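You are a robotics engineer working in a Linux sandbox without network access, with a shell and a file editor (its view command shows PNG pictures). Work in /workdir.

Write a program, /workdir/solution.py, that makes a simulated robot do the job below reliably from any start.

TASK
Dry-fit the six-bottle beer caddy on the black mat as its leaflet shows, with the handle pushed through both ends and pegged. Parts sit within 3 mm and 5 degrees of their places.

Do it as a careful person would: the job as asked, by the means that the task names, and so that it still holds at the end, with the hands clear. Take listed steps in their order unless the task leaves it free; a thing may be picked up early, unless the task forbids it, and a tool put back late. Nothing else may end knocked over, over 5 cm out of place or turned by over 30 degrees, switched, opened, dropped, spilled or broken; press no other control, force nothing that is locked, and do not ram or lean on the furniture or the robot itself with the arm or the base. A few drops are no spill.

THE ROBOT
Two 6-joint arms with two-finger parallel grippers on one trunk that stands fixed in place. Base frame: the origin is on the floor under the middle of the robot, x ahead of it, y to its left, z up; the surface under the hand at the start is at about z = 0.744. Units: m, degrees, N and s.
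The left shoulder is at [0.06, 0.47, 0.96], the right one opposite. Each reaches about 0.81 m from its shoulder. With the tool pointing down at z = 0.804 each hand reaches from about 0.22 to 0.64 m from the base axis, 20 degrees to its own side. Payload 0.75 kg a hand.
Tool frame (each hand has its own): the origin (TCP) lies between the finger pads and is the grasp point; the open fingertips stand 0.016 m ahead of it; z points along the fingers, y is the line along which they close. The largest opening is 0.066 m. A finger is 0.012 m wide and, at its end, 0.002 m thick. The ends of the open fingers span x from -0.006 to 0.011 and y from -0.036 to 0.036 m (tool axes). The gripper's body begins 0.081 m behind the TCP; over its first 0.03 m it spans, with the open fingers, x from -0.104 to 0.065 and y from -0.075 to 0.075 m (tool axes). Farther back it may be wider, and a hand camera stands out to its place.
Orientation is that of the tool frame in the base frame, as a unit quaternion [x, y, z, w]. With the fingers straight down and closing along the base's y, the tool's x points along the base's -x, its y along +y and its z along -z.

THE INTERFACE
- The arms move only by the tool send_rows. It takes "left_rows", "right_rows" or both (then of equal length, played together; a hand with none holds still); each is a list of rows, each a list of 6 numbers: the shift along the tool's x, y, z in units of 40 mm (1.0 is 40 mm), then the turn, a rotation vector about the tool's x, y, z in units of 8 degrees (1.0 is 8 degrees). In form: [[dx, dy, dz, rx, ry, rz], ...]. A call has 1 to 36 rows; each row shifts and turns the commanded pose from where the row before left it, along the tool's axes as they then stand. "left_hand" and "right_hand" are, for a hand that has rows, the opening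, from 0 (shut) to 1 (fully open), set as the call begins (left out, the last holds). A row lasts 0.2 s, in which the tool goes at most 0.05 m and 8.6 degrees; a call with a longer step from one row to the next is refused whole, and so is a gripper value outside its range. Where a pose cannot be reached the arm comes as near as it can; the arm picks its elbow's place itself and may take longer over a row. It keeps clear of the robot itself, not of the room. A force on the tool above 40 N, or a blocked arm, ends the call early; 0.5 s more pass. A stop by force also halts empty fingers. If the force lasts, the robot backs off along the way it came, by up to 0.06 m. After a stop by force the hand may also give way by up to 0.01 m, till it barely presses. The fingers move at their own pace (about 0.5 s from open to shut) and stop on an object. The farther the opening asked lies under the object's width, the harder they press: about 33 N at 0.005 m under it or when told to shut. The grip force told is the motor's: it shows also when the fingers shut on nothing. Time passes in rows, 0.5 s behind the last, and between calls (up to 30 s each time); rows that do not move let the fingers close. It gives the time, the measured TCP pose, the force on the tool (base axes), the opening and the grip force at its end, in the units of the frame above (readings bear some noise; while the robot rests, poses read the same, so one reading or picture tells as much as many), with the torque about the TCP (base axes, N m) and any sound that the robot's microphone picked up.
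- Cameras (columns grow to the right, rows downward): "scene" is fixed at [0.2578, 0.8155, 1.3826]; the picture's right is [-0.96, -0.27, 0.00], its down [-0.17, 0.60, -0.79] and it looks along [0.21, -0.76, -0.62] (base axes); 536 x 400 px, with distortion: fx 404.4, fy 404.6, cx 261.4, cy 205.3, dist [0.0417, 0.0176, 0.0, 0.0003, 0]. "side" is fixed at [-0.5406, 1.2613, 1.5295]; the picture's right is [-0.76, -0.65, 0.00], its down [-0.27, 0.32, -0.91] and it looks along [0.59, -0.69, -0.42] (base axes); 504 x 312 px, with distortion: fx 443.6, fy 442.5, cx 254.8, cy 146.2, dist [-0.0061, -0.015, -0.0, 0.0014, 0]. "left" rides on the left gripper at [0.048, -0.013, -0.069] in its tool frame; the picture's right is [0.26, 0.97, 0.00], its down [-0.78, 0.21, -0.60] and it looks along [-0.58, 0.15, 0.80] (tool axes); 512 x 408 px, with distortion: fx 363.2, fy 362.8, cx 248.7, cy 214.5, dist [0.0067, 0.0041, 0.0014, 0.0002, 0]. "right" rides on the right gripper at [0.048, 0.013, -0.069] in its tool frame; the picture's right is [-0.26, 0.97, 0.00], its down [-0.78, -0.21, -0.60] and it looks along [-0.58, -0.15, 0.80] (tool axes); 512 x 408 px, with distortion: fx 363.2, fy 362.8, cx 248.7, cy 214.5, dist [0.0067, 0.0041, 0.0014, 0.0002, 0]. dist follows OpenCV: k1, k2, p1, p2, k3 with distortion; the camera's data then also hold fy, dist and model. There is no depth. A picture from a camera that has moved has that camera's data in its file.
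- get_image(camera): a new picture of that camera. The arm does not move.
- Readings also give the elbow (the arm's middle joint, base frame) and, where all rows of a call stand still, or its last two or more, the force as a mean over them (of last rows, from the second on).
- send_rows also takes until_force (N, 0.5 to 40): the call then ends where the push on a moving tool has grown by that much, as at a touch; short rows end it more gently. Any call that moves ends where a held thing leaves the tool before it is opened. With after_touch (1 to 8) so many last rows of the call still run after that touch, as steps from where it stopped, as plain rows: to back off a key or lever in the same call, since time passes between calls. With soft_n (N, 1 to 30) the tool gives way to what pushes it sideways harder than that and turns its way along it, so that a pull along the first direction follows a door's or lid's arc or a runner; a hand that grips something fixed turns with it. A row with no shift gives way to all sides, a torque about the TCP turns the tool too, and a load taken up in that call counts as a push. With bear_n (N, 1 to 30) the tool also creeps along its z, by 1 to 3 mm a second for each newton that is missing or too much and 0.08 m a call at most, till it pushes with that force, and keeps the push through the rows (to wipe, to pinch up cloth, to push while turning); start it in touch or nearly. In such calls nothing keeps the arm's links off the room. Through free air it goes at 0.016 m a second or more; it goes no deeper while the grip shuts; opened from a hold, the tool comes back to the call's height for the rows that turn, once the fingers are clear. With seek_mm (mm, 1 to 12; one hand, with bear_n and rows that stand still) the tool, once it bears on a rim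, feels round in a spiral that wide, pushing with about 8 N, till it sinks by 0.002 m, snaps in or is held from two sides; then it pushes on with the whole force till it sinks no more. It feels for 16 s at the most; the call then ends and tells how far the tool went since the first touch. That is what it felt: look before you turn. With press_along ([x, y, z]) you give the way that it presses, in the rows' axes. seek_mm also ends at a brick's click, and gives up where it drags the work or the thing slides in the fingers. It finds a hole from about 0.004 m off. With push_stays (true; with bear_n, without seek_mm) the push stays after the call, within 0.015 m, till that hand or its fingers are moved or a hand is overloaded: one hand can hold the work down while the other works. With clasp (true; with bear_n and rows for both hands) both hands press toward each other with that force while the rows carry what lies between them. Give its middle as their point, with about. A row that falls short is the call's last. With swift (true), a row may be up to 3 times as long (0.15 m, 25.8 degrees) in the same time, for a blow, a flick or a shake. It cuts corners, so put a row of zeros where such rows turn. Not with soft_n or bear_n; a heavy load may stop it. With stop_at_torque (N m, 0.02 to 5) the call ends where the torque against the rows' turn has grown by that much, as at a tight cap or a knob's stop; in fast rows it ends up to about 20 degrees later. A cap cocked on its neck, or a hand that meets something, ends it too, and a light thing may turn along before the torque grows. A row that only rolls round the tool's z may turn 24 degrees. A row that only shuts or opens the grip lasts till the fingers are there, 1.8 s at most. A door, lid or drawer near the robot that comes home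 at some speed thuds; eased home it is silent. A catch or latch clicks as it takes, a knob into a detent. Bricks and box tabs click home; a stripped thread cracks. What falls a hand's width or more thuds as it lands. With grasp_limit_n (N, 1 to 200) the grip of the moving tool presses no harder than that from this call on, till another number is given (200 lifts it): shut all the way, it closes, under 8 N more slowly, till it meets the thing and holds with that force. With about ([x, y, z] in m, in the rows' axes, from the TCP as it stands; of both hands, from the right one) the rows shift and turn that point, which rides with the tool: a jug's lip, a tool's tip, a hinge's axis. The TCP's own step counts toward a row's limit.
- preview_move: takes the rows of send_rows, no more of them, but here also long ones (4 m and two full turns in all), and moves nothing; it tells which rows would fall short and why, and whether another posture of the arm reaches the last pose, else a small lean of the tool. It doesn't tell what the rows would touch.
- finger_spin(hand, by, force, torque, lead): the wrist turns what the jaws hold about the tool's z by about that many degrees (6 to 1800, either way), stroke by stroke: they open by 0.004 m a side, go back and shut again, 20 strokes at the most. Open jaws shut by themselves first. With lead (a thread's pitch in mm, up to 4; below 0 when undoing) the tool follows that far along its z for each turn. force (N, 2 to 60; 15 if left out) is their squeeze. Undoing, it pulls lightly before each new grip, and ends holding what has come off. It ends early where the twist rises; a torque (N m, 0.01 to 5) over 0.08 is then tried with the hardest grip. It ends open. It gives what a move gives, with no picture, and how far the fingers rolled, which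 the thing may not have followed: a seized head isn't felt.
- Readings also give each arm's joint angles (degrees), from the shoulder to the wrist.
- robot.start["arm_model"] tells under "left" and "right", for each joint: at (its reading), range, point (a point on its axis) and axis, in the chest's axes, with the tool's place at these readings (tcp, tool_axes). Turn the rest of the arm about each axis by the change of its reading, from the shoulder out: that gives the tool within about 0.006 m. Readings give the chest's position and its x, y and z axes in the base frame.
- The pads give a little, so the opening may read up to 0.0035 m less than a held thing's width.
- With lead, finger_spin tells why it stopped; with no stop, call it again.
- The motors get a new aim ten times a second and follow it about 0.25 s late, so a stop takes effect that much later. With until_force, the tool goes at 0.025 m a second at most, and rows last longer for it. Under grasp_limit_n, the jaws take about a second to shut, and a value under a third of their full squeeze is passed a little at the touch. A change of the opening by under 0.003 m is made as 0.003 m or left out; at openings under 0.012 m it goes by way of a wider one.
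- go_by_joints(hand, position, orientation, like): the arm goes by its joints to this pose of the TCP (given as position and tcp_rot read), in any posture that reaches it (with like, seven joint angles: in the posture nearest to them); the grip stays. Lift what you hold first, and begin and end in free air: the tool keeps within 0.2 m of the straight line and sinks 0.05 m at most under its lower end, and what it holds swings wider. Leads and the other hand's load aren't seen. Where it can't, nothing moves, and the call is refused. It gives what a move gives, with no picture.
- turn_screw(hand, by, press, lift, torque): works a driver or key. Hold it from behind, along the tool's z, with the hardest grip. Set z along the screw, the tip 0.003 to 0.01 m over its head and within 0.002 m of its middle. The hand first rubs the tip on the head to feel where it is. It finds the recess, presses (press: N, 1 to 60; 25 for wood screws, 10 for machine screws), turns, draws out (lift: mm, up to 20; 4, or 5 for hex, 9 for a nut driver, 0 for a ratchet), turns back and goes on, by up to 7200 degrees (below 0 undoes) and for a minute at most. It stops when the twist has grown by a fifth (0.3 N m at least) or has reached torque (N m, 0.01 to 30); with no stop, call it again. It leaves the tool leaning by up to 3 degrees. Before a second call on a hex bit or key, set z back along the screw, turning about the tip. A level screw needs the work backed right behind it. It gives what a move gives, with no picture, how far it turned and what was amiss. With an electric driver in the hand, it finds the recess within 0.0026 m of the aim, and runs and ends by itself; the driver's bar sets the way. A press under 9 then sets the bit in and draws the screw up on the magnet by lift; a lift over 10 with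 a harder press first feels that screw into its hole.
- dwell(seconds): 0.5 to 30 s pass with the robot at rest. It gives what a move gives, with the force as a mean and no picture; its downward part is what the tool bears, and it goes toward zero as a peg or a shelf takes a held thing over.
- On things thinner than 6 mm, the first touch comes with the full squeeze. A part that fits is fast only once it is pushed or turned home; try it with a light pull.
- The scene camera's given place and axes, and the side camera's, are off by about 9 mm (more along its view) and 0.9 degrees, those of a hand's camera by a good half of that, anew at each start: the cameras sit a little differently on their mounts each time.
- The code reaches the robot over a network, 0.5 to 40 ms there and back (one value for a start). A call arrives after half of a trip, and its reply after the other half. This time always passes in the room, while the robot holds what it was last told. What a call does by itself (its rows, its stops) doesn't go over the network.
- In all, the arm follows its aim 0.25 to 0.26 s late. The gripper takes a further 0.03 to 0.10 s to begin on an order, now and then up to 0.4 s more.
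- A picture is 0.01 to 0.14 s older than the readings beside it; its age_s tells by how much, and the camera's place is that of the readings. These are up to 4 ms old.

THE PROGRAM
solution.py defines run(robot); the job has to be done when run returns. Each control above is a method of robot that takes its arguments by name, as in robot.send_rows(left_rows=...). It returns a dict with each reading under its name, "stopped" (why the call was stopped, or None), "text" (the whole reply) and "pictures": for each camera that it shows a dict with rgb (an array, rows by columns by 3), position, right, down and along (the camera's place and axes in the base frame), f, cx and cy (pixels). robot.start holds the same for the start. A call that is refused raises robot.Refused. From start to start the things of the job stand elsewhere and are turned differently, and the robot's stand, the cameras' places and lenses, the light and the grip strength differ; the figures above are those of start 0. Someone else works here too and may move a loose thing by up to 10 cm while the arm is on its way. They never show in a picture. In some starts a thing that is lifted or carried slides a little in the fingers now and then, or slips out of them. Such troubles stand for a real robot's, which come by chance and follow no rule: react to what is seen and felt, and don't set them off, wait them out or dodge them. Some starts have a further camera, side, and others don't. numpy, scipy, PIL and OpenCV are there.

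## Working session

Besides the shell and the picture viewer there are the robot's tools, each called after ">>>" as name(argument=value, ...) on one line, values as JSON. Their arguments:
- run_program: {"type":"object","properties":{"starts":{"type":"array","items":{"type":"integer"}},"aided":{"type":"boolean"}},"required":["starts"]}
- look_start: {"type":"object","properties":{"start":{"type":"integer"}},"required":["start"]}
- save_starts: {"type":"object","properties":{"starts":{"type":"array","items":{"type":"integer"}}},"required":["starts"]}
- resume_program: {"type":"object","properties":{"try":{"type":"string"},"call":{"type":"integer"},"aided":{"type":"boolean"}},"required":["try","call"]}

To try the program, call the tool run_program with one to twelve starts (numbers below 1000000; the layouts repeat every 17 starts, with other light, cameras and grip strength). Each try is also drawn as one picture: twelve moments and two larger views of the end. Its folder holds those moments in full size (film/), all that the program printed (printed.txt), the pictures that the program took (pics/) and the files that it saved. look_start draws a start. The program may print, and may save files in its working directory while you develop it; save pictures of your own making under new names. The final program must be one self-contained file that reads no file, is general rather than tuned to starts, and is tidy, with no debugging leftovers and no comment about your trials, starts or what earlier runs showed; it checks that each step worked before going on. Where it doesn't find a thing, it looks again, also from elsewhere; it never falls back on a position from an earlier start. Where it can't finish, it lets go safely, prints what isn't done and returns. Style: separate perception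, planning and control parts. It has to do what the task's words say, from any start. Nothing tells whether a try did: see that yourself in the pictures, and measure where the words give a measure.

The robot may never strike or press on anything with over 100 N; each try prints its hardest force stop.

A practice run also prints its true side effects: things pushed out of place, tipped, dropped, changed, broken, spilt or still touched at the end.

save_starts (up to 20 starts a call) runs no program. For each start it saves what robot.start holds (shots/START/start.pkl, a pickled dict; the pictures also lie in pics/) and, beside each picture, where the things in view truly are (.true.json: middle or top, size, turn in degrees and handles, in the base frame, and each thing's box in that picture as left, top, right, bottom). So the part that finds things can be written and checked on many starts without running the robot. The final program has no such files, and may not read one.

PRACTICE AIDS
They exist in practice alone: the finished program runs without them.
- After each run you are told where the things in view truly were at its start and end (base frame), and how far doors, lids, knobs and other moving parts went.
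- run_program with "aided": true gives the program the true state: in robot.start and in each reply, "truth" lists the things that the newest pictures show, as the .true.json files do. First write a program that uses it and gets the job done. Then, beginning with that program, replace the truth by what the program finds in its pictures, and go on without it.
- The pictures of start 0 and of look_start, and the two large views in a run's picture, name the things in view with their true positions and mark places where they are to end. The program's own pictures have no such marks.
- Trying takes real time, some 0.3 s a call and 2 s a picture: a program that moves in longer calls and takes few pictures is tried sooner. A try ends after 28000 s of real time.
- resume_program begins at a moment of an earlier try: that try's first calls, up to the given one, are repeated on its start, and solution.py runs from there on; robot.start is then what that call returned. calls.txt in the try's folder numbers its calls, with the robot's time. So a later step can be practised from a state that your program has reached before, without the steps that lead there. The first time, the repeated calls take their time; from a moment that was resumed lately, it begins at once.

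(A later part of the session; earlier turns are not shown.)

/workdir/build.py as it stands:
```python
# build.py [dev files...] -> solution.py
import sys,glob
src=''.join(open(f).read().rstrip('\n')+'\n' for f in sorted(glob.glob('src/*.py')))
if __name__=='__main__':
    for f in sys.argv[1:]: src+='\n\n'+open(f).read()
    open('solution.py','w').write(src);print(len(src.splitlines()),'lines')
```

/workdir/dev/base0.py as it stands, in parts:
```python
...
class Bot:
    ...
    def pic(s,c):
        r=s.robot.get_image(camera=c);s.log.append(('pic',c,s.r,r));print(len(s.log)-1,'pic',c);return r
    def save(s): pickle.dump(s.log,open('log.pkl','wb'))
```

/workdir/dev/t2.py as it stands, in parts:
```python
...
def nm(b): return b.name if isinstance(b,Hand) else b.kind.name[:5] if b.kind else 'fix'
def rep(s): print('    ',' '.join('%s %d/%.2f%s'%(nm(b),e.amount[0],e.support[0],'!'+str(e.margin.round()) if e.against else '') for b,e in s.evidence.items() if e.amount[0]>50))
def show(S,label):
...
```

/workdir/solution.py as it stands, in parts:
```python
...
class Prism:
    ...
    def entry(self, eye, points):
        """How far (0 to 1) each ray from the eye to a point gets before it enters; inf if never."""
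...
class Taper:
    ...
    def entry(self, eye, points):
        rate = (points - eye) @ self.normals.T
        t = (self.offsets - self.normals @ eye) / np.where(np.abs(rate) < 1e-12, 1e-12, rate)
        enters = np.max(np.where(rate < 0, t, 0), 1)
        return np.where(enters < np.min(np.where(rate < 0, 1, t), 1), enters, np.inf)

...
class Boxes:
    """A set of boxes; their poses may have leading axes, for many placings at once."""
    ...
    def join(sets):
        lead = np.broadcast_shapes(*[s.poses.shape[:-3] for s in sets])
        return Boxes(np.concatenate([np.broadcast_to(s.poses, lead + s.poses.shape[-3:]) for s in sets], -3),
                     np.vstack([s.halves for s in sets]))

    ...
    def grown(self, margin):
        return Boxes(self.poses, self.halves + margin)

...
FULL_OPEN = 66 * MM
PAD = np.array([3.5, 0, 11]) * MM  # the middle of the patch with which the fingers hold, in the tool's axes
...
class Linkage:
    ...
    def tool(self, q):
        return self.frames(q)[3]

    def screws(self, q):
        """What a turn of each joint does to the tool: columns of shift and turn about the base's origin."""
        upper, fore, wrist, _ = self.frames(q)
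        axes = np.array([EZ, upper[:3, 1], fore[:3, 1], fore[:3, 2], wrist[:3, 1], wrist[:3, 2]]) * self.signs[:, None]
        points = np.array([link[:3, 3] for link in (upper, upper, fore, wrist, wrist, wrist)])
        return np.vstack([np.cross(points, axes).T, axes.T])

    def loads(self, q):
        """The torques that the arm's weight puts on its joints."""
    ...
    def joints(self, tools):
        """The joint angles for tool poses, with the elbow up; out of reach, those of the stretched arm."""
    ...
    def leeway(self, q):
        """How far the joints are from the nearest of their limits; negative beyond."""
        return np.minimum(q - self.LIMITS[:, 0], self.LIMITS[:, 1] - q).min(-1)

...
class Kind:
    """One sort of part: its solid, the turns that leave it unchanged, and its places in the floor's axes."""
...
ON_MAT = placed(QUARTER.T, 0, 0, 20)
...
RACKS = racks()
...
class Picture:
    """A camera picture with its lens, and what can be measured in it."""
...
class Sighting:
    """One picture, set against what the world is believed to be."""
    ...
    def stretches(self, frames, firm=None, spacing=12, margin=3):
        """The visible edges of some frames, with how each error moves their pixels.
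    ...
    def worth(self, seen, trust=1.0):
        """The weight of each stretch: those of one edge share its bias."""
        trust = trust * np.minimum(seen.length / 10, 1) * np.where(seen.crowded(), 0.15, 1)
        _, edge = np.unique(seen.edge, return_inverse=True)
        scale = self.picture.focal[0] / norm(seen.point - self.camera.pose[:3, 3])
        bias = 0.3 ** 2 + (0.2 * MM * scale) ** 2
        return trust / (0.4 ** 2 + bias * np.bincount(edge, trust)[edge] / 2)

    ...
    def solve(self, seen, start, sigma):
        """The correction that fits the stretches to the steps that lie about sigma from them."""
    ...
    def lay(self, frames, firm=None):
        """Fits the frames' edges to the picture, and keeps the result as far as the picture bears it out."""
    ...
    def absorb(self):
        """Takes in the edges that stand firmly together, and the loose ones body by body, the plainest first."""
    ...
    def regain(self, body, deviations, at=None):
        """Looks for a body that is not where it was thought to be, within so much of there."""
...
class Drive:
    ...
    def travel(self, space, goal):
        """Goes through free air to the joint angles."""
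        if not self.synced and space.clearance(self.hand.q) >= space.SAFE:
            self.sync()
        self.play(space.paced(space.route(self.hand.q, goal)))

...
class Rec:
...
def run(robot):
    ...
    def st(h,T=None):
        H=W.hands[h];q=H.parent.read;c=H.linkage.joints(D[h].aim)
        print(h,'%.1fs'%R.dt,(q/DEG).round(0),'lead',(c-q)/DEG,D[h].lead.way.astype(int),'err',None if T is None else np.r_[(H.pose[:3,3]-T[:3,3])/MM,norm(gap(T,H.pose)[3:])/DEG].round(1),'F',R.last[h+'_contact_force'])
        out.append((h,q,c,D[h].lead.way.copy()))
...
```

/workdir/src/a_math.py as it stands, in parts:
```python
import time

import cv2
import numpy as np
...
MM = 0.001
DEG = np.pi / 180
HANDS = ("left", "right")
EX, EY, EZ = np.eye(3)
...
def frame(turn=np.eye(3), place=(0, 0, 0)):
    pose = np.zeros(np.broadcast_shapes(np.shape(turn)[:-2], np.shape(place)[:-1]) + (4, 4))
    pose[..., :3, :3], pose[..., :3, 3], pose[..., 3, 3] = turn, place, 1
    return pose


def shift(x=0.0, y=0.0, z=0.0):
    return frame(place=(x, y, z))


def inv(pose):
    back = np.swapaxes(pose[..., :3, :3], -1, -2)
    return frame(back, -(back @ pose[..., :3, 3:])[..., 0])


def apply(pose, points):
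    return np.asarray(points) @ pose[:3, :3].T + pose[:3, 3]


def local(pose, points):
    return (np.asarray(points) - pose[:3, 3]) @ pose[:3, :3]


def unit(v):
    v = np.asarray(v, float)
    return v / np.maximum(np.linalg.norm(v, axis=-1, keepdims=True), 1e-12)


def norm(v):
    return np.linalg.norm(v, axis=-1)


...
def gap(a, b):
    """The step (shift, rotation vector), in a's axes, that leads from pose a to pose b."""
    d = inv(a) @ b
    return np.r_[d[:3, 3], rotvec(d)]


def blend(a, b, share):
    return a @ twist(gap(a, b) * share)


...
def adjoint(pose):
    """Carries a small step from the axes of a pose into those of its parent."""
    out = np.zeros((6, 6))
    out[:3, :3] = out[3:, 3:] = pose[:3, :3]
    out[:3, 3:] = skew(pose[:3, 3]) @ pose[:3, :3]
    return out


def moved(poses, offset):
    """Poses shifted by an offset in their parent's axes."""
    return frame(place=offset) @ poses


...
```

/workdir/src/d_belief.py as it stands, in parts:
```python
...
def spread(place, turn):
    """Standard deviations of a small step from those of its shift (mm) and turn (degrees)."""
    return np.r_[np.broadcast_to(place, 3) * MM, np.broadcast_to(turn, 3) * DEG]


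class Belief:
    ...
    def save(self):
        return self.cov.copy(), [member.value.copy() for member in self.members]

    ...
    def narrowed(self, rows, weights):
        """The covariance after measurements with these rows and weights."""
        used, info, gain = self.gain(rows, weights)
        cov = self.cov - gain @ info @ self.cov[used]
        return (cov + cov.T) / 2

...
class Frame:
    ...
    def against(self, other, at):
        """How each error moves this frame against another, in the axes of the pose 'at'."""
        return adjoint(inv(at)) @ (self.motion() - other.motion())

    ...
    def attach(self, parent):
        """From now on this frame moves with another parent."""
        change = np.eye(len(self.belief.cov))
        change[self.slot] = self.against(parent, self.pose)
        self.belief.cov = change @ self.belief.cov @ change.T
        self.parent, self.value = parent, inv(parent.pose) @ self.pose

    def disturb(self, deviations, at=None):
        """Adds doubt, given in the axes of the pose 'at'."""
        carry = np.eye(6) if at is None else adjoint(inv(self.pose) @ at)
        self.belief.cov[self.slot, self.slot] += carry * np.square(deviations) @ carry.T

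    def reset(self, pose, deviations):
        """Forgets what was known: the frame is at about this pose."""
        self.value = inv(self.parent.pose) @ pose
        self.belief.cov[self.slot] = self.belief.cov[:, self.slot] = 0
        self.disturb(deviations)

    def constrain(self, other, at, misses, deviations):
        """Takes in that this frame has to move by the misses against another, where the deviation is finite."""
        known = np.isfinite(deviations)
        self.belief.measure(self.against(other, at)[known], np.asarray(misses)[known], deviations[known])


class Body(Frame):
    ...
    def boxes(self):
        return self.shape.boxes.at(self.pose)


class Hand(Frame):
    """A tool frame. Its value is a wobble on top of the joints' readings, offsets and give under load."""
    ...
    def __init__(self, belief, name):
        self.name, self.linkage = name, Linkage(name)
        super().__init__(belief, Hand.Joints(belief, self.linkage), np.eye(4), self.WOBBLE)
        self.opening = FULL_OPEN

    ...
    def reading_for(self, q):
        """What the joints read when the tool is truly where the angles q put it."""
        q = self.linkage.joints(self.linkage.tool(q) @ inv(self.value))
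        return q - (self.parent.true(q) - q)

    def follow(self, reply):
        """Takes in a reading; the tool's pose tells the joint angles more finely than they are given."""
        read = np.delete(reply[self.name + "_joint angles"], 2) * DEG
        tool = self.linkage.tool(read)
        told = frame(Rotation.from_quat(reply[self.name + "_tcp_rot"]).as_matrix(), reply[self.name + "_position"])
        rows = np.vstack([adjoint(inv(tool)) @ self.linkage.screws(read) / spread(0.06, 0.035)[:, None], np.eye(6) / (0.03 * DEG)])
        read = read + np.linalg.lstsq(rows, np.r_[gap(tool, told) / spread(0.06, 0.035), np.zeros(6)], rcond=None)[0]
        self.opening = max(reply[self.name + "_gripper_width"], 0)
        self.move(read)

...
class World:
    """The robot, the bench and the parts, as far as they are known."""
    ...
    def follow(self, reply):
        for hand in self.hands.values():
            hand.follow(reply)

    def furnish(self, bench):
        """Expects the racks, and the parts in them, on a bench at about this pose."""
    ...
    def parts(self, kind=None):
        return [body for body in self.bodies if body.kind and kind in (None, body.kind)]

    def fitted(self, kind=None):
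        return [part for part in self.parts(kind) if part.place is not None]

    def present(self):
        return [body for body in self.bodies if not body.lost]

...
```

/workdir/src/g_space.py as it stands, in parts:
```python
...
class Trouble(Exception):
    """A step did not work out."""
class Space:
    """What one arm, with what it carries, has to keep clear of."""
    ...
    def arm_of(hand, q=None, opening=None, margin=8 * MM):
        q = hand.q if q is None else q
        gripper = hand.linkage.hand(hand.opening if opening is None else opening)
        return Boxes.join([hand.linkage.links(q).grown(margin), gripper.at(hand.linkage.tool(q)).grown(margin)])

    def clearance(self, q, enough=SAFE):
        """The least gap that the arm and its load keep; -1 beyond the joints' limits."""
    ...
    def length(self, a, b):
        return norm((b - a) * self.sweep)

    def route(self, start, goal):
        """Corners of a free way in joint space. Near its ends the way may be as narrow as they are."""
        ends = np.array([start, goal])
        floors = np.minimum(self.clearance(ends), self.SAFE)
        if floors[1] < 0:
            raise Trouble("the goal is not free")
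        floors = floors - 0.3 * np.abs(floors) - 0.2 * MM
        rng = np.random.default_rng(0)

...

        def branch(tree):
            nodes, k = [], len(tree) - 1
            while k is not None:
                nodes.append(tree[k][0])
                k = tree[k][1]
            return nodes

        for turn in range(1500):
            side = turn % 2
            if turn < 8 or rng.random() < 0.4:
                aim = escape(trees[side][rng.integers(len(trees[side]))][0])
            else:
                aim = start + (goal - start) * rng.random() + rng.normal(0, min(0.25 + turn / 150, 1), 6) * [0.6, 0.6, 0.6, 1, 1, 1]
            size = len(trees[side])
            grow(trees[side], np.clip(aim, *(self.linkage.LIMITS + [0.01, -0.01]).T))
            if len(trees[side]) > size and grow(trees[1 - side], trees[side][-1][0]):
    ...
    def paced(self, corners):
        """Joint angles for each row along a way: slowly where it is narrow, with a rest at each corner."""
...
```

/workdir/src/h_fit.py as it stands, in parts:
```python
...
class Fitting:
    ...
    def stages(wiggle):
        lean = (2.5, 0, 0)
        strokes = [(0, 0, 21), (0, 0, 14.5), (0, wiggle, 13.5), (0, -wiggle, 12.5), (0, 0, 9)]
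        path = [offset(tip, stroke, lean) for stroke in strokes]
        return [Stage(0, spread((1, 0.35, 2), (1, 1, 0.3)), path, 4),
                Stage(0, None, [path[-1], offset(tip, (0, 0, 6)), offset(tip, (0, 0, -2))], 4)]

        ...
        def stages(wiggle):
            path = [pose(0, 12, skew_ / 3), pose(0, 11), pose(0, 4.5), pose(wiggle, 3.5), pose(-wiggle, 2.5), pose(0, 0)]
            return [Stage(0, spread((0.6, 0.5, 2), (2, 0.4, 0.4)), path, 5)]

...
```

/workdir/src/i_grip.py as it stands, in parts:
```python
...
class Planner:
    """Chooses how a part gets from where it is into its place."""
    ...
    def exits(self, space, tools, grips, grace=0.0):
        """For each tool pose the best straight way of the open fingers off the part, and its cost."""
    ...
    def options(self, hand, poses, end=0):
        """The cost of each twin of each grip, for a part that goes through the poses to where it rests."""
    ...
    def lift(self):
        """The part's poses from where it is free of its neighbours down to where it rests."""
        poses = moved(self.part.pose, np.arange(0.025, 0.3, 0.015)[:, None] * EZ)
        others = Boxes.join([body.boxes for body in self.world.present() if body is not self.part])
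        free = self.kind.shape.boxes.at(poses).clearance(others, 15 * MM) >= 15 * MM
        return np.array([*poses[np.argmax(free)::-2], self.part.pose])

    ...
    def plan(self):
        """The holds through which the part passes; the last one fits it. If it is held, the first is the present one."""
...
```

```bash
cd /workdir && cat > src/j_look.py <<'E'


# ---------------------------------------------------------------- planning: where to look from

class Question:
    """How a frame stands against others. Each term is another frame, a pose, and the tolerance in its axes."""

    def __init__(self, world, frame_, *terms):
        self.world, self.frame, self.terms = world, frame_, terms
        self.point = terms[0][1][:3, 3]
        roots = [each.root for each in (frame_, *[term[0] for term in terms]) if isinstance(each, Body)]
        self.bodies = [body for body in world.present() if body.root in roots and norm(body.pose[:3, 3] - self.point) < 0.35]

    def doubt(self, cov=None):
        """What is open of the answer, as a share of the tolerance."""
        rows = np.vstack([self.frame.against(other, at) / tolerance[:, None] for other, at, tolerance in self.terms])
        variances = np.sum(rows @ (self.world.belief.cov if cov is None else cov) * rows, 1)
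        return np.sum(variances ** 2) ** 0.25


@contextmanager
def supposing(world, hand, q):
    """Lets the world be, for a while, as if the arm stood at these joint angles."""
    saved, read = world.belief.save(), hand.parent.read
    hand.move(hand.reading_for(q))
    try:
        yield
    finally:
        world.belief.restore(saved)
        hand.parent.read = read


class Lookout:
    """Finds the posture from which a hand's camera tells the most."""

    def __init__(self, world, hand):
        self.world, self.hand, self.camera = world, hand, world.cameras[hand.name]
        self.rng = np.random.default_rng()

    def postures(self, space, point, ranges, count):
        """Free postures in which the camera has the point in plain sight; the nearer ones first."""
        number = 6000
        sights = unit(self.rng.normal(size=(number, 3)))
        sights[:, 2] = -np.abs(sights[:, 2])
        eyes = point - sights * self.rng.uniform(*ranges, (number, 1))
        along = unit(sights + self.rng.normal(0, 0.12, (number, 3)))
        right = unit(np.cross(along, self.rng.normal(size=(number, 3))))
        q = self.hand.linkage.joints(frame(np.stack([right, np.cross(along, right), along], 2), eyes) @ inv(self.camera.value))
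        screens = Boxes.join([Space.arm_of(self.world.other(self.hand), margin=0),
                              *[body.boxes for body in self.world.present() if not isinstance(body.parent, Hand)]])
        rows = np.flatnonzero(self.hand.linkage.leeway(q) > 5 * DEG)
        hidden = screens.entry(point + 8 * MM * EZ, eyes[rows] + 0.02 * sights[rows]) < 1
        travel = space.length(self.hand.q, q[rows])
        rows = rows[np.argsort(travel + 0.5 * hidden + self.rng.exponential(0.25, len(rows)))[:15 * count]]
        return q[rows][space.clearance(q[rows]) >= 0.8 * space.SAFE][:count]

    def promise(self, question):
        """The doubt that a picture from the present posture would leave."""
        sighting = Sighting(self.world, self.hand.name, self.world.pictures[self.hand.name])
        seen = sighting.stretches(question.bodies, spacing=24, margin=15)
        if len(seen) < 3:
            return question.doubt()
        return question.doubt(self.world.belief.narrowed(seen.rows, sighting.worth(seen, 0.7)))

    def best(self, space, question, count=24):
        """The best posture for a question, and the doubt that it leaves."""
        found = [(self.promise(question), 0.0, self.hand.q)] if space.clearance(self.hand.q) >= 0.6 * space.SAFE else []
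        for q in self.postures(space, question.point, (0.13, 0.3), count):
            travel = space.length(self.hand.q, q)
            with supposing(self.world, self.hand, q):
                found.append((self.promise(question), 0.1 + 0.15 * travel, q))
        if not found:
            raise Trouble("there is no place to look from")
        doubt, _, q = min(found, key=lambda each: np.log(each[0]) + each[1])
        return q, doubt
E
cat > src/k_drive.py <<'E'


# ---------------------------------------------------------------- control: moving the soft arms

class Lead:
    """How far each joint's command has to run ahead of the joint, learnt as the arm moves.

    Its terms: friction against the joint's way, sag under the arm's weight and under the load, a bias, and a local rest."""

    LOCAL = np.array([0.05, 0.15, 0.15, 0.12, 0.12, 0.1]) * DEG

    def __init__(self, linkage):
        self.linkage = linkage
        self.value = np.array([[0.15, 0, 0, 0], [0.81, -0.1, -0.25, -0.27], [0.4, -0.05, -0.3, -0.09],
                               [0.13, -0.69, -1.5, 0], [0.12, -0.25, -1, -0.1], [0.1, 0, -1.5, 0]]) * DEG
        doubt = np.array([[0.07, 0, 0, 0.08], [0.2, 0.04, 0.15, 0.2], [0.15, 0.06, 0.2, 0.2],
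                          [0.07, 0.3, 1, 0.15], [0.07, 0.25, 0.7, 0.15], [0.07, 0, 1, 0.15]]) * DEG
        self.value = np.c_[self.value, np.zeros(6)]
        self.cov = np.array([np.diag(np.square(row)) for row in np.c_[doubt, self.LOCAL]])
        self.way, self.q = np.zeros(6), np.zeros(6)
        self.load = (0.0, np.zeros(3))  # its weight, and its centre in the tool's axes

    def kept(self, q):
        return np.exp(-norm(q - self.q) / 0.7)

    def terms(self, q, way):
        centre = apply(self.linkage.tool(q), self.load[1])
        load = -self.load[0] * np.r_[EZ, np.cross(centre, EZ)] @ self.linkage.screws(q)
        return np.c_[way, self.linkage.loads(q), load, np.ones(6), np.full(6, self.kept(q))]

    def at(self, q, way):
        return np.sum(self.terms(q, way) * self.value, 1)

    def learn(self, q, way, lead, joints):
        kept, self.q = self.kept(q), q
        self.value[:, -1] *= kept
        self.cov[:, -1] *= kept
        self.cov[:, :, -1] *= kept
        self.cov[:, -1, -1] += (1 - kept ** 2) * self.LOCAL ** 2
        for j, terms in zip(np.flatnonzero(joints), self.terms(q, way)[joints]):
            gain = self.cov[j] @ terms / (terms @ self.cov[j] @ terms + (0.06 * DEG) ** 2)
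            self.value[j] += gain * np.clip(lead[j] - terms @ self.value[j], -0.7 * DEG, 0.7 * DEG)
            self.cov[j] -= np.outer(gain, terms @ self.cov[j])


class Drive:
    """Moves one arm so that its tool truly gets to where it is sent."""

    def __init__(self, robot, world, hand):
        self.robot, self.world, self.hand, self.linkage = robot, world, hand, hand.linkage
        self.lead = Lead(hand.linkage)
        self.aim = self.linkage.tool(hand.parent.read)
        self.synced = False

    def sync(self):
        """Sets the commanded pose outright, since rows only tell changes to it."""
        self.aim = self.linkage.tool(self.hand.parent.read + self.lead.at(self.hand.parent.read, np.zeros(6)))
        reply = self.robot.go_by_joints(hand=self.hand.name, position=self.aim[:3, 3].tolist(),
                                        orientation=Rotation.from_matrix(self.aim[:3, :3]).as_quat().tolist(),
                                        like=np.insert(self.hand.parent.read / DEG, 2, 0).tolist())
        self.world.follow(reply)
        self.synced = True

    def send(self, aims, opening=None, **options):
        """Plays rows through commanded poses."""
        rows = []
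        for aim in aims:
            step = gap(self.aim, aim)
            count = int(max(norm(step[:3]) / 0.049, norm(step[3:]) / (8.5 * DEG))) + 1
            for k in range(count):
                pose = blend(self.aim, aim, 1 / (count - k))
                rows.append((gap(self.aim, pose) / spread(40, 8)).tolist())
                self.aim = pose
        if opening is not None:
            options[self.hand.name + "_hand"] = float(np.clip(opening / FULL_OPEN, 0, 1))
        for first in range(0, len(rows), 36):
            reply = self.robot.send_rows(**{self.hand.name + "_rows": rows[first:first + 36]}, **options)
            self.world.follow(reply)
            if reply["stopped"]:
                self.aim, self.synced = self.linkage.tool(self.hand.parent.read), False
                raise Trouble(f"the {self.hand.name} arm was stopped: {reply['stopped']}")

    def play(self, path, opening=None, free=True):
        """Leads the joints through true angles, one set for each row."""
        part = self.world.held(self.hand)
        self.lead.load = (part.kind.weight, apply(part.value, part.kind.centre)) if part else (0.0, np.zeros(3))
        begin = last = self.hand.parent.read
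        command, way, aims = self.linkage.joints(self.aim), self.lead.way, []
        travelled = np.zeros(6)
        for q in path:
            read = self.hand.reading_for(q)
            moving = np.abs(read - last) > np.where(np.sign(read - last) == way, 0.02, 0.06) * DEG
            turned = moving & (np.sign(read - last) != way)
            travelled = np.where(turned, 0, travelled) + np.abs(read - last) * moving
            way, last = np.where(moving, np.sign(read - last), way), np.where(moving, read, last)
            command = np.where(moving, read + self.lead.at(read, way), command)
            aims.append(self.linkage.tool(command))
        self.lead.way = way
        self.send(aims, opening)
        read = self.hand.parent.read
        if free and self.synced:
            self.lead.learn(read, way, command - read, (travelled > 0.04 * DEG) & (np.abs(read - begin) > 0.04 * DEG))

    def travel(self, space, goal, opening=None):
        """Goes through free air to the joint angles."""
        if not self.synced and space.clearance(self.hand.q) >= 0.6 * space.SAFE:
            self.sync()
        self.play(space.paced(space.route(self.hand.q, goal)), opening)

    def glide(self, poses, pace=8 * MM, opening=None, free=True):
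        """Goes in straight lines through tool poses, by so much in each row."""
        line, last = [], self.hand.pose
        for pose in poses:
            step = gap(last, pose)
            count = int(max(norm(step[:3]), norm(step[3:]) * 0.2) / pace) + 1
            line += [blend(last, pose, (k + 1) / count) for k in range(count)]
            last = pose
        self.play(self.linkage.joints(np.array(line + line[-1:])), opening, free)

    def settle(self, pose, at, tolerance, tries=4):
        """Trims the tool to a pose, within a tolerance at the pose 'at'. Shoulder and elbow turn back only if they must."""
        for _ in range(tries):
            miss = gap(np.eye(4), inv(at) @ pose @ inv(self.hand.pose) @ at) / tolerance
            if np.abs(miss).max() < 1:
                return True
            rows = adjoint(inv(at)) @ self.linkage.screws(self.hand.q) / tolerance[:, None]
            choices = []
            for stiff in ((), (1,), (2,), (1, 2)):
                ease = np.where(np.isin(np.arange(6), stiff), 1e-4, 0.7) * DEG
                step = np.linalg.solve(rows.T @ rows + np.diag(ease ** -2), rows.T @ miss)
                back = (step * self.lead.way < -0.01 * DEG)[1:3]
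                choices.append((np.abs(rows @ step - miss).max() + 0.6 * back.sum(), step))
            self.play([self.hand.q + min(choices, key=lambda choice: choice[0])[1]] * 2)
        return False

    def grip(self, opening, **options):
        self.send([self.aim], opening, **options)
E
cat > src/l_crew.py <<'E'


# ---------------------------------------------------------------- control: both arms and the cameras

class Crew:
    """Takes pictures and moves the arms, keeping each out of the other's way."""

    RESTS = np.array([20, -22, 108, 0, 80, 20]) * DEG

    def __init__(self, robot, world):
        self.robot, self.world = robot, world
        self.drives = {hand: Drive(robot, world, hand) for hand in world.hands.values()}
        self.album = []

    def look(self, name):
        sighting = Sighting(self.world, name, Picture(self.robot.get_image(camera=name)["pictures"][name]))
        sighting.absorb()
        self.album = self.album[-11:] + [sighting]
        return sighting

    def space(self, hand, opening=None, others=None):
        part = self.world.held(hand)
        return Space(self.world, hand, opening, part and (part, part.value), others=others)

    def sweep(self, hand, tools, opening=None):
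        """The room that an arm and its load take in some tool poses."""
        part = self.world.held(hand)
        return ([Space.arm_of(hand, q, opening) for q in hand.linkage.joints(tools)]
                + ([part.shape.boxes.at(tool @ part.value).grown(8 * MM) for tool in tools] if part else []))

    def rest(self, hand):
        if norm(hand.q - self.RESTS) > 0.1:
            self.drives[hand].travel(self.space(hand), self.RESTS)

    def go(self, hand, q, opening=None, further=()):
        """Brings an arm to joint angles. The other, if it is idle, first makes room for that and for further tool poses."""
        other = self.world.other(hand)
        room = self.sweep(hand, np.array([hand.linkage.tool(q), *further]), opening)
        if not self.world.held(other) and Space.arm_of(other).clearance(Boxes.join(room), 0.02) < 0.01:
            self.rest(other)
        space = self.space(hand, opening and max(opening, hand.opening))
        try:
            corners = space.route(hand.q, q, patience=150)
        except Trouble:
            if not self.world.held(other):
                self.rest(other)
            space = self.space(hand, opening and max(opening, hand.opening))
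            corners = space.route(hand.q, q)
        self.drives[hand].travel(space, corners, opening)

    def post(self, watcher, question, others=()):
        """The posture from which an idle arm answers a question best, clear of further boxes."""
        opening, watcher.opening = watcher.opening, FULL_OPEN
        try:
            space = self.space(watcher, others=[Space.arm_of(self.world.other(watcher)), *others])
            return Lookout(self.world, watcher).best(space, question)[0]
        finally:
            watcher.opening = opening

    def stand(self, watcher, q):
        if norm(watcher.q - q) > DEG or watcher.opening < FULL_OPEN - 5 * MM:
            self.go(watcher, q, FULL_OPEN)
E
cat > src/m_work.py <<'E'


# ---------------------------------------------------------------- control: taking, handing over and fitting a part

class Handling:
    """Brings one part into one place."""

    SLIDE = spread((0.7, 0.2, 0.7), (0.4, 1.2, 0.4))  # how a part may shift between the pads when it is pushed

    def __init__(self, crew, part, place, fittings):
        self.crew, self.world, self.part, self.place = crew, crew.world, part, place
        self.planner = Planner(crew.world, part, fittings)

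    @property
    def pads(self):
        return self.part.parent.pose @ frame(place=PAD)

    def look(self, hand):
        """Takes a picture, and looks for the part nearby if it is not where it was thought to be."""
        sighting = self.crew.look(hand.name)
        if sighting.evidence[self.part].against:
            held = isinstance(self.part.parent, Hand)
            if not (sighting.regain(self.part, spread((6, 1, 6), (2, 6, 2)), self.pads) if held
                    else sighting.regain(self.part, spread((8, 8, 1), (1, 1, 4)))):
                return None
        return sighting

    def way_off(self, hand, grip, width):
        """A straight way of the fingers off the part, as tool poses in its axes, and how wide they can open on it."""
        pose, others = self.part.pose, [Space.arm_of(self.world.other(hand), margin=0)]
        lines, _ = self.planner.exits(self.planner.space(hand, width, others), (pose @ grip)[None], grip[None], Planner.GRACE)
        q = hand.linkage.joints(np.array([pose @ grip, *lines[0]]))
        widths = width + np.array([0, 6, 12, 20]) * MM
        room = np.array([self.planner.space(hand, each, others).clearance(q, 8 * MM).min() for each in widths])
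        return inv(pose) @ lines[0], widths[room >= room[0] - 0.5 * MM][-1] + SPARE

    def take(self, hold):
        """Shuts a hand on the part, wherever that rests or is held."""
        part, hand, drive = self.part, hold.hand, self.crew.drives[hold.hand]
        line, opening = self.way_off(hand, hold.grip, hold.width)
        q = hand.linkage.joints(part.pose @ line[-1])
        wide = self.crew.space(hand, FULL_OPEN, []).clearance(q) > 15 * MM
        self.crew.go(hand, q, FULL_OPEN if wide else opening, part.pose @ np.array([hold.grip, line[1]]))
        tolerance = spread(1.0, 1.5)
        self.look(hand)
        drive.glide(part.pose @ line[-2::-1], 12 * MM, opening)
        at = part.pose @ hold.grip @ frame(place=PAD)
        if Question(self.world, part, (hand, at, tolerance)).doubt() > 1:
            self.look(hand)
        drive.glide([part.pose @ hold.grip], 5 * MM)
        drive.settle(part.pose @ hold.grip, at, spread((1.5, 1, 1), 1.5), 2)
        drive.grip(0)
        if not hold.width - 4.5 * MM < hand.opening < hold.width + 2.5 * MM:
            raise Trouble(f"the fingers missed the {part.kind.name}")
        part.attach(hand)
        part.disturb(spread((0.5, 4, 0.5), (3, 0.7, 3)), self.pads)
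        misses = gap(np.eye(4), inv(self.pads) @ hand.pose @ inv(hold.grip) @ inv(part.pose) @ self.pads)
        part.constrain(hand, self.pads, misses, spread((np.inf, 0.4, np.inf), (1, np.inf, 1)))

    def pick(self, hold):
        rise = self.planner.lift()[0][:3, 3] - self.part.pose[:3, 3]
        self.take(hold)
        self.crew.drives[hold.hand].glide([moved(hold.hand.pose, rise)], 10 * MM)
        self.part.disturb(self.SLIDE, self.pads)

    def carry(self, pose, further=()):
        hand = self.part.parent
        self.crew.go(hand, hand.linkage.joints(pose @ inv(self.part.value)), further=[each @ inv(self.part.value) for each in further])

    def leave(self, hand, width):
        """Opens the fingers and draws them off the part."""
        line, opening = self.way_off(hand, inv(self.part.pose) @ hand.pose, width)
        self.crew.drives[hand].grip(opening)
        self.crew.drives[hand].glide(self.part.pose @ line[:3], 12 * MM)

    def hand_over(self, giver, taker):
        self.carry(taker.pose, [taker.pose])
        self.take(taker)
        self.leave(giver.hand, giver.width)
        self.part.disturb(self.SLIDE, self.pads)

    def move(self, poses, pace, free=True):
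        self.crew.drives[self.part.parent].glide(np.array(poses) @ inv(self.part.value), pace, free=free)

    def question(self, fitting, stage):
        support, point = fitting.mates[stage.mate]
        at, ignored = fitting.seat(stage.mate) @ frame(place=point), np.full(3, np.inf)
        return Question(self.world, self.part, (support, at, np.r_[stage.tolerance[:3], ignored]),
                        (self.world.floor, at, np.r_[ignored, stage.tolerance[3:]]))

    def watch(self, fitting, stage):
        """Brings the idle hand's camera to where it will see the start of a stage best."""
        hand = self.part.parent
        start = fitting.seat(stage.mate) @ stage.path[0] @ inv(self.part.value)
        room = self.crew.sweep(hand, np.array([hand.pose, fitting.seat(stage.mate) @ stage.path[-1] @ inv(self.part.value)]))
        with supposing(self.world, hand, hand.linkage.joints(start)):
            q = self.crew.post(self.world.other(hand), self.question(fitting, stage), room)
        self.crew.stand(self.world.other(hand), q)

    def line_up(self, fitting, stage):
        """Brings the part to the start of a stage, as exactly as that needs."""
        hand = self.part.parent
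        watcher = self.world.other(hand)
        self.watch(fitting, stage)
        self.look(watcher)
        self.move([fitting.seat(stage.mate) @ stage.path[0]], 8 * MM)
        for eye in (watcher, hand):
            if self.question(fitting, stage).doubt() > 1:
                self.look(eye)
        at = self.question(fitting, stage).terms[0][1]
        self.crew.drives[hand].settle(fitting.seat(stage.mate) @ stage.path[0] @ inv(self.part.value), at, stage.tolerance * 1.2)

    def stroke(self, fitting, stage):
        """Moves the part along a stage's path. Tells whether it got there."""
        support, point = fitting.mates[stage.mate]
        self.move(fitting.seat(stage.mate) @ np.array(stage.path[1:]), 2 * MM if stage.tolerance is not None else 6 * MM, free=False)
        self.part.disturb(self.SLIDE, self.pads)
        self.jostle(0.5)
        self.look(self.world.other(self.part.parent))
        seat = fitting.seat(stage.mate)
        miss = local(seat, apply(self.part.pose @ inv(stage.path[-1]), point)) - point
        self.miss = miss
        return -miss @ stage.way < stage.slack

    def jostle(self, share):
        """Allows for what a touch may have done to the caddy."""
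        self.world.floor.disturb(share * spread((0.6, 0.6, 0), (0, 0, 0.3)))
        for part in self.world.fitted():
            if part is not self.world.floor:
                part.disturb(share * spread(0.2, (0.6, 0.1, 0.1)))

    def fit(self, hold):
        part, fitting, hand = self.part, hold.fitting, hold.hand
        part.relabel(inv(hold.twin))
        outline = fitting.outline()
        self.carry(outline[0], outline[1::2])
        for number in range(len(fitting.stages(0))):
            for wiggle in (2, 2.5, 3, 3.5):
                stage = fitting.stages(wiggle)[number]
                if stage.tolerance is not None:
                    self.line_up(fitting, stage)
                if self.stroke(fitting, stage):
                    break
                self.move([fitting.seat(stage.mate) @ stage.path[0]], 6 * MM, free=False)
            else:
                raise Trouble(f"the {part.kind.name} does not go in")
        part.attach(self.world.floor)
        part.place = self.place
        self.leave(hand, hold.width)
        part.reset(self.world.floor.pose @ self.place, spread(0.5, (1.5, 0.3, 0.4)))
        self.look(self.world.other(hand))

    def run(self):
        while True:
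            holds = self.planner.plan()
            if self.part.parent is not holds[0].hand:
                self.pick(holds[0])
            elif len(holds) > 1:
                self.hand_over(*holds)
            else:
                return self.fit(holds[0])
E
python3 - <<'E'
p='/workdir/src/a_math.py';s=open(p).read()
s=s.replace("import time\n","import time\nfrom contextlib import contextmanager\n");open(p,'w').write(s)
p='/workdir/src/g_space.py';s=open(p).read()
s=s.replace("def route(self, start, goal):","def route(self, start, goal, patience=1500):").replace("range(1500)","range(patience)");open(p,'w').write(s)
p='/workdir/src/k_drive.py';s=open(p).read()
s=s.replace('''def travel(self, space, goal, opening=None):
        """Goes through free air to the joint angles."""''','''def travel(self, space, corners, opening=None):
        """Goes through free air along a route."""''').replace("space.paced(space.route(self.hand.q, goal))","space.paced(corners)");open(p,'w').write(s)
p='/workdir/src/l_crew.py';s=open(p).read()
s=s.replace("            self.drives[hand].travel(self.space(hand), self.RESTS)","            space = self.space(hand)\n            self.drives[hand].travel(space, space.route(hand.q, self.RESTS))");open(p,'w').write(s)
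p='/workdir/src/d_belief.py';s=open(p).read()
s=s.replace('''    def disturb(self''','''    def relabel(self, turn):
        """Gives the frame other axes."""
        change = np.eye(len(self.belief.cov))
        change[self.slot, self.slot] = adjoint(inv(turn))
        self.belief.cov, self.value = change @ self.belief.cov @ change.T, self.value @ turn

    def disturb(self''');open(p,'w').write(s)
E
cat > dev/trace.py <<'E'
# ---- development tracing (appended to solution.py for practice runs only)
import pickle,os,traceback,functools,sys
np.set_printoptions(precision=2,suppress=True,linewidth=200)
LOG=open('log.txt','w');T0=time.time();STATE={'depth':0,'pic':0}
def say(*a): print('%4d %5.0f '%(STATE['rec'].n if 'rec' in STATE else 0,time.time()-T0)+'  '*STATE['depth']+' '.join(map(str,a)),file=LOG,flush=True)
class Rec:
    def __init__(s,robot,n=0): s.robot=robot;s.start=robot.start;s.Refused=robot.Refused;s.n=n;s.wait=0;s.last=robot.start;STATE['rec']=s
    def __getattr__(s,n):
        if n.startswith('__'): raise AttributeError(n)
        def f(**k):
            t=time.time();r=getattr(s.robot,n)(**k);s.wait+=time.time()-t;s.n+=1
            if n!='get_image':
                s.last=r
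                odd=[l for l in r['text'].split('\n') if l.strip() and not l.startswith(('clock','left_','right_','chest'))]
                if odd or r['stopped']: say('TEXT',odd,r['stopped'])
            return r
        return f
    def __reduce__(s): return (int,())
def nm(b): return b.name if isinstance(b,Hand) else b.kind.name.replace(' ','_')+str(STATE['world'].parts(b.kind).index(b)) if getattr(b,'kind',None) else 'fix'
def sp(v): return (np.asarray(v)/spread(1,1)).round(1)
def wrap(cls,name,before=None,after=None):
    f=getattr(cls,name)
    @functools.wraps(f)
    def g(self,*a,**k):
        if before: say(name,before(self,*a,**k));STATE['depth']+=1
        try: r=f(self,*a,**k)
        except Trouble as e: say(name,'TROUBLE',e);raise
        finally:
            if before: STATE['depth']-=1
        if after:
            m=after(self,r,*a,**k)
            if m is not None: say(name+' ->',m)
        return r
    setattr(cls,name,g)
def overlay(S,label):
    W=S.world;st=S.stretches(W.present()+list(W.hands.values()));s=2
    im=cv2.resize(S.picture.rgb[...,::-1].astype(np.uint8),None,fx=s,fy=s,interpolation=cv2.INTER_CUBIC)
    for i in range(len(st.pixel)):
        t=st.normal[i,::-1]*[1,-1]*st.length[i]*0.2
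        a,b=[tuple(np.round((((st.pixel[i]+k*t)+0.5)*s-0.5)*16).astype(int)) for k in(1,-1)]
        cv2.line(im,a,b,(0,255,0),1,cv2.LINE_AA,4)
    cv2.putText(im,label,(4,30),0,1,(0,255,255),2);os.makedirs('ov',exist_ok=True);cv2.imwrite('ov/%s.jpg'%label,im)
def ev(S): return ' '.join('%s %d/%.2f%s'%(nm(b),e.amount[0],e.support[0],'!' if e.against else '') for b,e in S.evidence.items() if e.amount[0]>60 and b.kind)
def after_look(c,S,name):
    overlay(S,'%04d_%s'%(STATE['rec'].n,name));W=c.world;held=[W.held(h) for h in W.hands.values() if W.held(h)]
    return name+' '+ev(S)+''.join(' | inhand %s'%inhand(p) for p in held)
def inhand(p):
    G=inv(p.value);return '%s'%sp(gap(STATE.get('grip',G)@frame(place=PAD),G@frame(place=PAD)))
def hdesc(h,pose):
    T=pose@h.grip;return '%s c%s tilt %.0f head %.0f q%s cost %.1f'%(h.hand.name,(apply(h.grip,PAD)/MM).round(0),np.arccos(-T[2,2])/DEG,np.arctan2(T[1,2],T[0,2])/DEG,(h.hand.linkage.joints(T)/DEG).round(0),h.cost)
def st_arm(d,pose=None):
    n=d.hand.name;r=STATE['rec'].last;e='' if pose is None else 'err %s %.1f'%(((d.hand.pose[:3,3]-pose[:3,3])/MM).round(1),norm(gap(pose,d.hand.pose)[3:])/DEG)
    return '%s %s lead %s F %s w %.1f'%(n,e,((d.linkage.joints(d.aim)-d.hand.parent.read)/DEG),np.round(r[n+'_contact_force']),r[n+'_gripper_width']*1000)
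wrap(Crew,'look',None,after_look)
wrap(Sighting,'regain',None,lambda S,r,b,*a:(overlay(S,'%04d_regain'%STATE['rec'].n),nm(b),r)[1:])
wrap(Drive,'travel',None,lambda d,r,space,c,*a:'%d corners q%s '%(len(c),(c[-1]/DEG).round(0))+st_arm(d,d.linkage.tool(c[-1])))
wrap(Drive,'glide',None,lambda d,r,poses,*a,**k:st_arm(d,poses[-1]))
wrap(Drive,'settle',lambda d,pose,at,tol,*a:sp(gap(np.eye(4),inv(at)@pose@inv(d.hand.pose)@at)),lambda d,r,pose,at,tol,*a:(r,sp(gap(np.eye(4),inv(at)@pose@inv(d.hand.pose)@at))))
wrap(Drive,'grip',None,lambda d,r,*a,**k:st_arm(d))
def _take(H,h): STATE['grip']=h.grip;return nm(H.part)+' '+hdesc(h,H.part.pose)
wrap(Handling,'take',_take,lambda H,r,h:inhand(H.part))
def _fit(H,h): STATE['grip']=h.twin@STATE.get('grip',h.grip);return nm(H.part)+' fitting %.1f '%h.fitting.cost+hdesc(h,h.fitting.outline()[-1]@h.twin)
wrap(Handling,'fit',_fit,lambda H,r,h:(sp(gap(H.place,H.part.value)),'floor',sp(gap(H.world.mat.pose@ON_MAT,H.world.floor.pose))))
wrap(Handling,'line_up',lambda H,f,s:'',lambda H,r,f,s:'doubt %.2f'%H.question(f,s).doubt())
wrap(Handling,'stroke',lambda H,f,s:'',lambda H,r,f,s:(r,(H.miss/MM).round(1)))
wrap(Lookout,'best',None,lambda L,r,*a,**k:'%s promise %.2f'%(L.hand.name,r[1]))
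def checkpoint(obj,label):
    os.makedirs('ck',exist_ok=True);n=STATE['rec'].n;say('CHECKPOINT',label,n)
    class P(pickle.Pickler):
        def persistent_id(s,o):
            if isinstance(o,Rec): return 'rec'
            if isinstance(o,(Kind,Shape,type)):
                for k,v in globals().items():
                    if v is o and (k.isupper() or (isinstance(o,type) and o.__module__==Kind.__module__)): return k
                    if isinstance(v,Kind) and v.shape is o: return k+'.shape'
                for i,v in enumerate(RACKS):
                    if v is o: return 'RACKS[%d]'%i
                if o is Hand.Joints: return 'Hand.Joints'
            if isinstance(o,Sighting): return 'None'
            if isinstance(o,Picture): o.maps={}
    P(open('ck/%d.pkl'%n,'wb')).dump(obj)
def restore(path):
    class U(pickle.Unpickler):
        def persistent_load(s,k): return STATE['rec'] if k=='rec' else eval(k,globals())
    return U(open(path,'rb')).load()
E
cat > dev/ex5.py <<'E'
def run(robot):
    R=Rec(robot);W=STATE['world']=World(robot.start);W.furnish(shift(.552,-.002,.74))
    for h in HANDS: Sighting(W,h,W.pictures[h]).lay([W.hands[h]])
    for h in ('scene',*HANDS): Sighting(W,h,W.pictures[h]).absorb()
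    C=Crew(R,W)
    try:
        for kind,fit,idx in STEPS[:1]:
            for i in idx:
                checkpoint(C,kind.name)
                part=[b for b in W.parts(kind) if b.place is None][0]
                Handling(C,part,kind.places[i],fit(W,kind.places[i])).run()
    except Exception: traceback.print_exc()
    print('calls',R.n,'wait %.0f total %.0f'%(R.wait,time.time()-T0))
E
python3 build.py dev/trace.py dev/ex5.py
```

```text
2329 lines
```

>>> run_program(starts=[2])

```text
start 2: the program ran to its end; ended at 104 s after 72 calls; force stops 0; side effects: none; picture: runs/008_start2/film.png
truly, at the start (base frame, m): caddy floor middle [0.552, -0.002, 0.751], turned -90.0 degrees; end panel middle [0.505, -0.332, 0.874], turned 0.0 degrees; pale slat middle [0.419, 0.395, 0.763], turned 0.0 degrees; red slat middle [0.419, 0.227, 0.763], turned 0.0 degrees; pale slat middle [0.419, 0.311, 0.763], turned 0.0 degrees; top rail middle [0.35, -0.002, 0.757], turned -90.0 degrees; short divider middle [0.505, -0.207, 0.781], turned 0.0 degrees; handle peg middle [0.466, 0.426, 0.766], turned 120.0 degrees; end panel middle [0.505, -0.395, 0.874], turned 0.0 degrees; pale slat middle [0.419, 0.353, 0.763], turned 0.0 degrees; red slat middle [0.419, 0.185, 0.763], turned 0.0 degrees; pale slat middle [0.419, 0.269, 0.763], turned 0.0 degrees; top rail middle [0.413, -0.002, 0.757], turned -88.0 degrees; short divider middle [0.505, -0.267, 0.781], turned 0.0 degrees; handle peg middle [0.676, 0.163, 0.766], turned -28.0 degrees; long divider middle [0.335, -0.292, 0.786], turned -90.0 degrees
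truly, at the end (base frame, m): caddy floor middle [0.552, -0.002, 0.751], turned -90.0 degrees; end panel middle [0.552, -0.114, 0.872], turned 0.0 degrees; pale slat middle [0.419, 0.395, 0.763], turned 0.0 degrees; red slat middle [0.419, 0.227, 0.763], turned 0.0 degrees; pale slat middle [0.419, 0.311, 0.763], turned 0.0 degrees; top rail middle [0.35, -0.002, 0.757], turned -90.0 degrees; short divider middle [0.505, -0.207, 0.781], turned 0.0 degrees; handle peg middle [0.466, 0.426, 0.766], turned 120.0 degrees; end panel middle [0.552, 0.11, 0.872], turned 180.0 degrees; pale slat middle [0.419, 0.353, 0.763], turned 0.0 degrees; red slat middle [0.419, 0.185, 0.763], turned 0.0 degrees; pale slat middle [0.419, 0.269, 0.763], turned 0.0 degrees; top rail middle [0.413, -0.002, 0.757], turned -88.0 degrees; short divider middle [0.505, -0.267, 0.781], turned 0.0 degrees; handle peg middle [0.676, 0.163, 0.766], turned -28.0 degrees; long divider middle [0.335, -0.292, 0.786], turned -90.0 degrees
calls 72 wait 55 total 62
```

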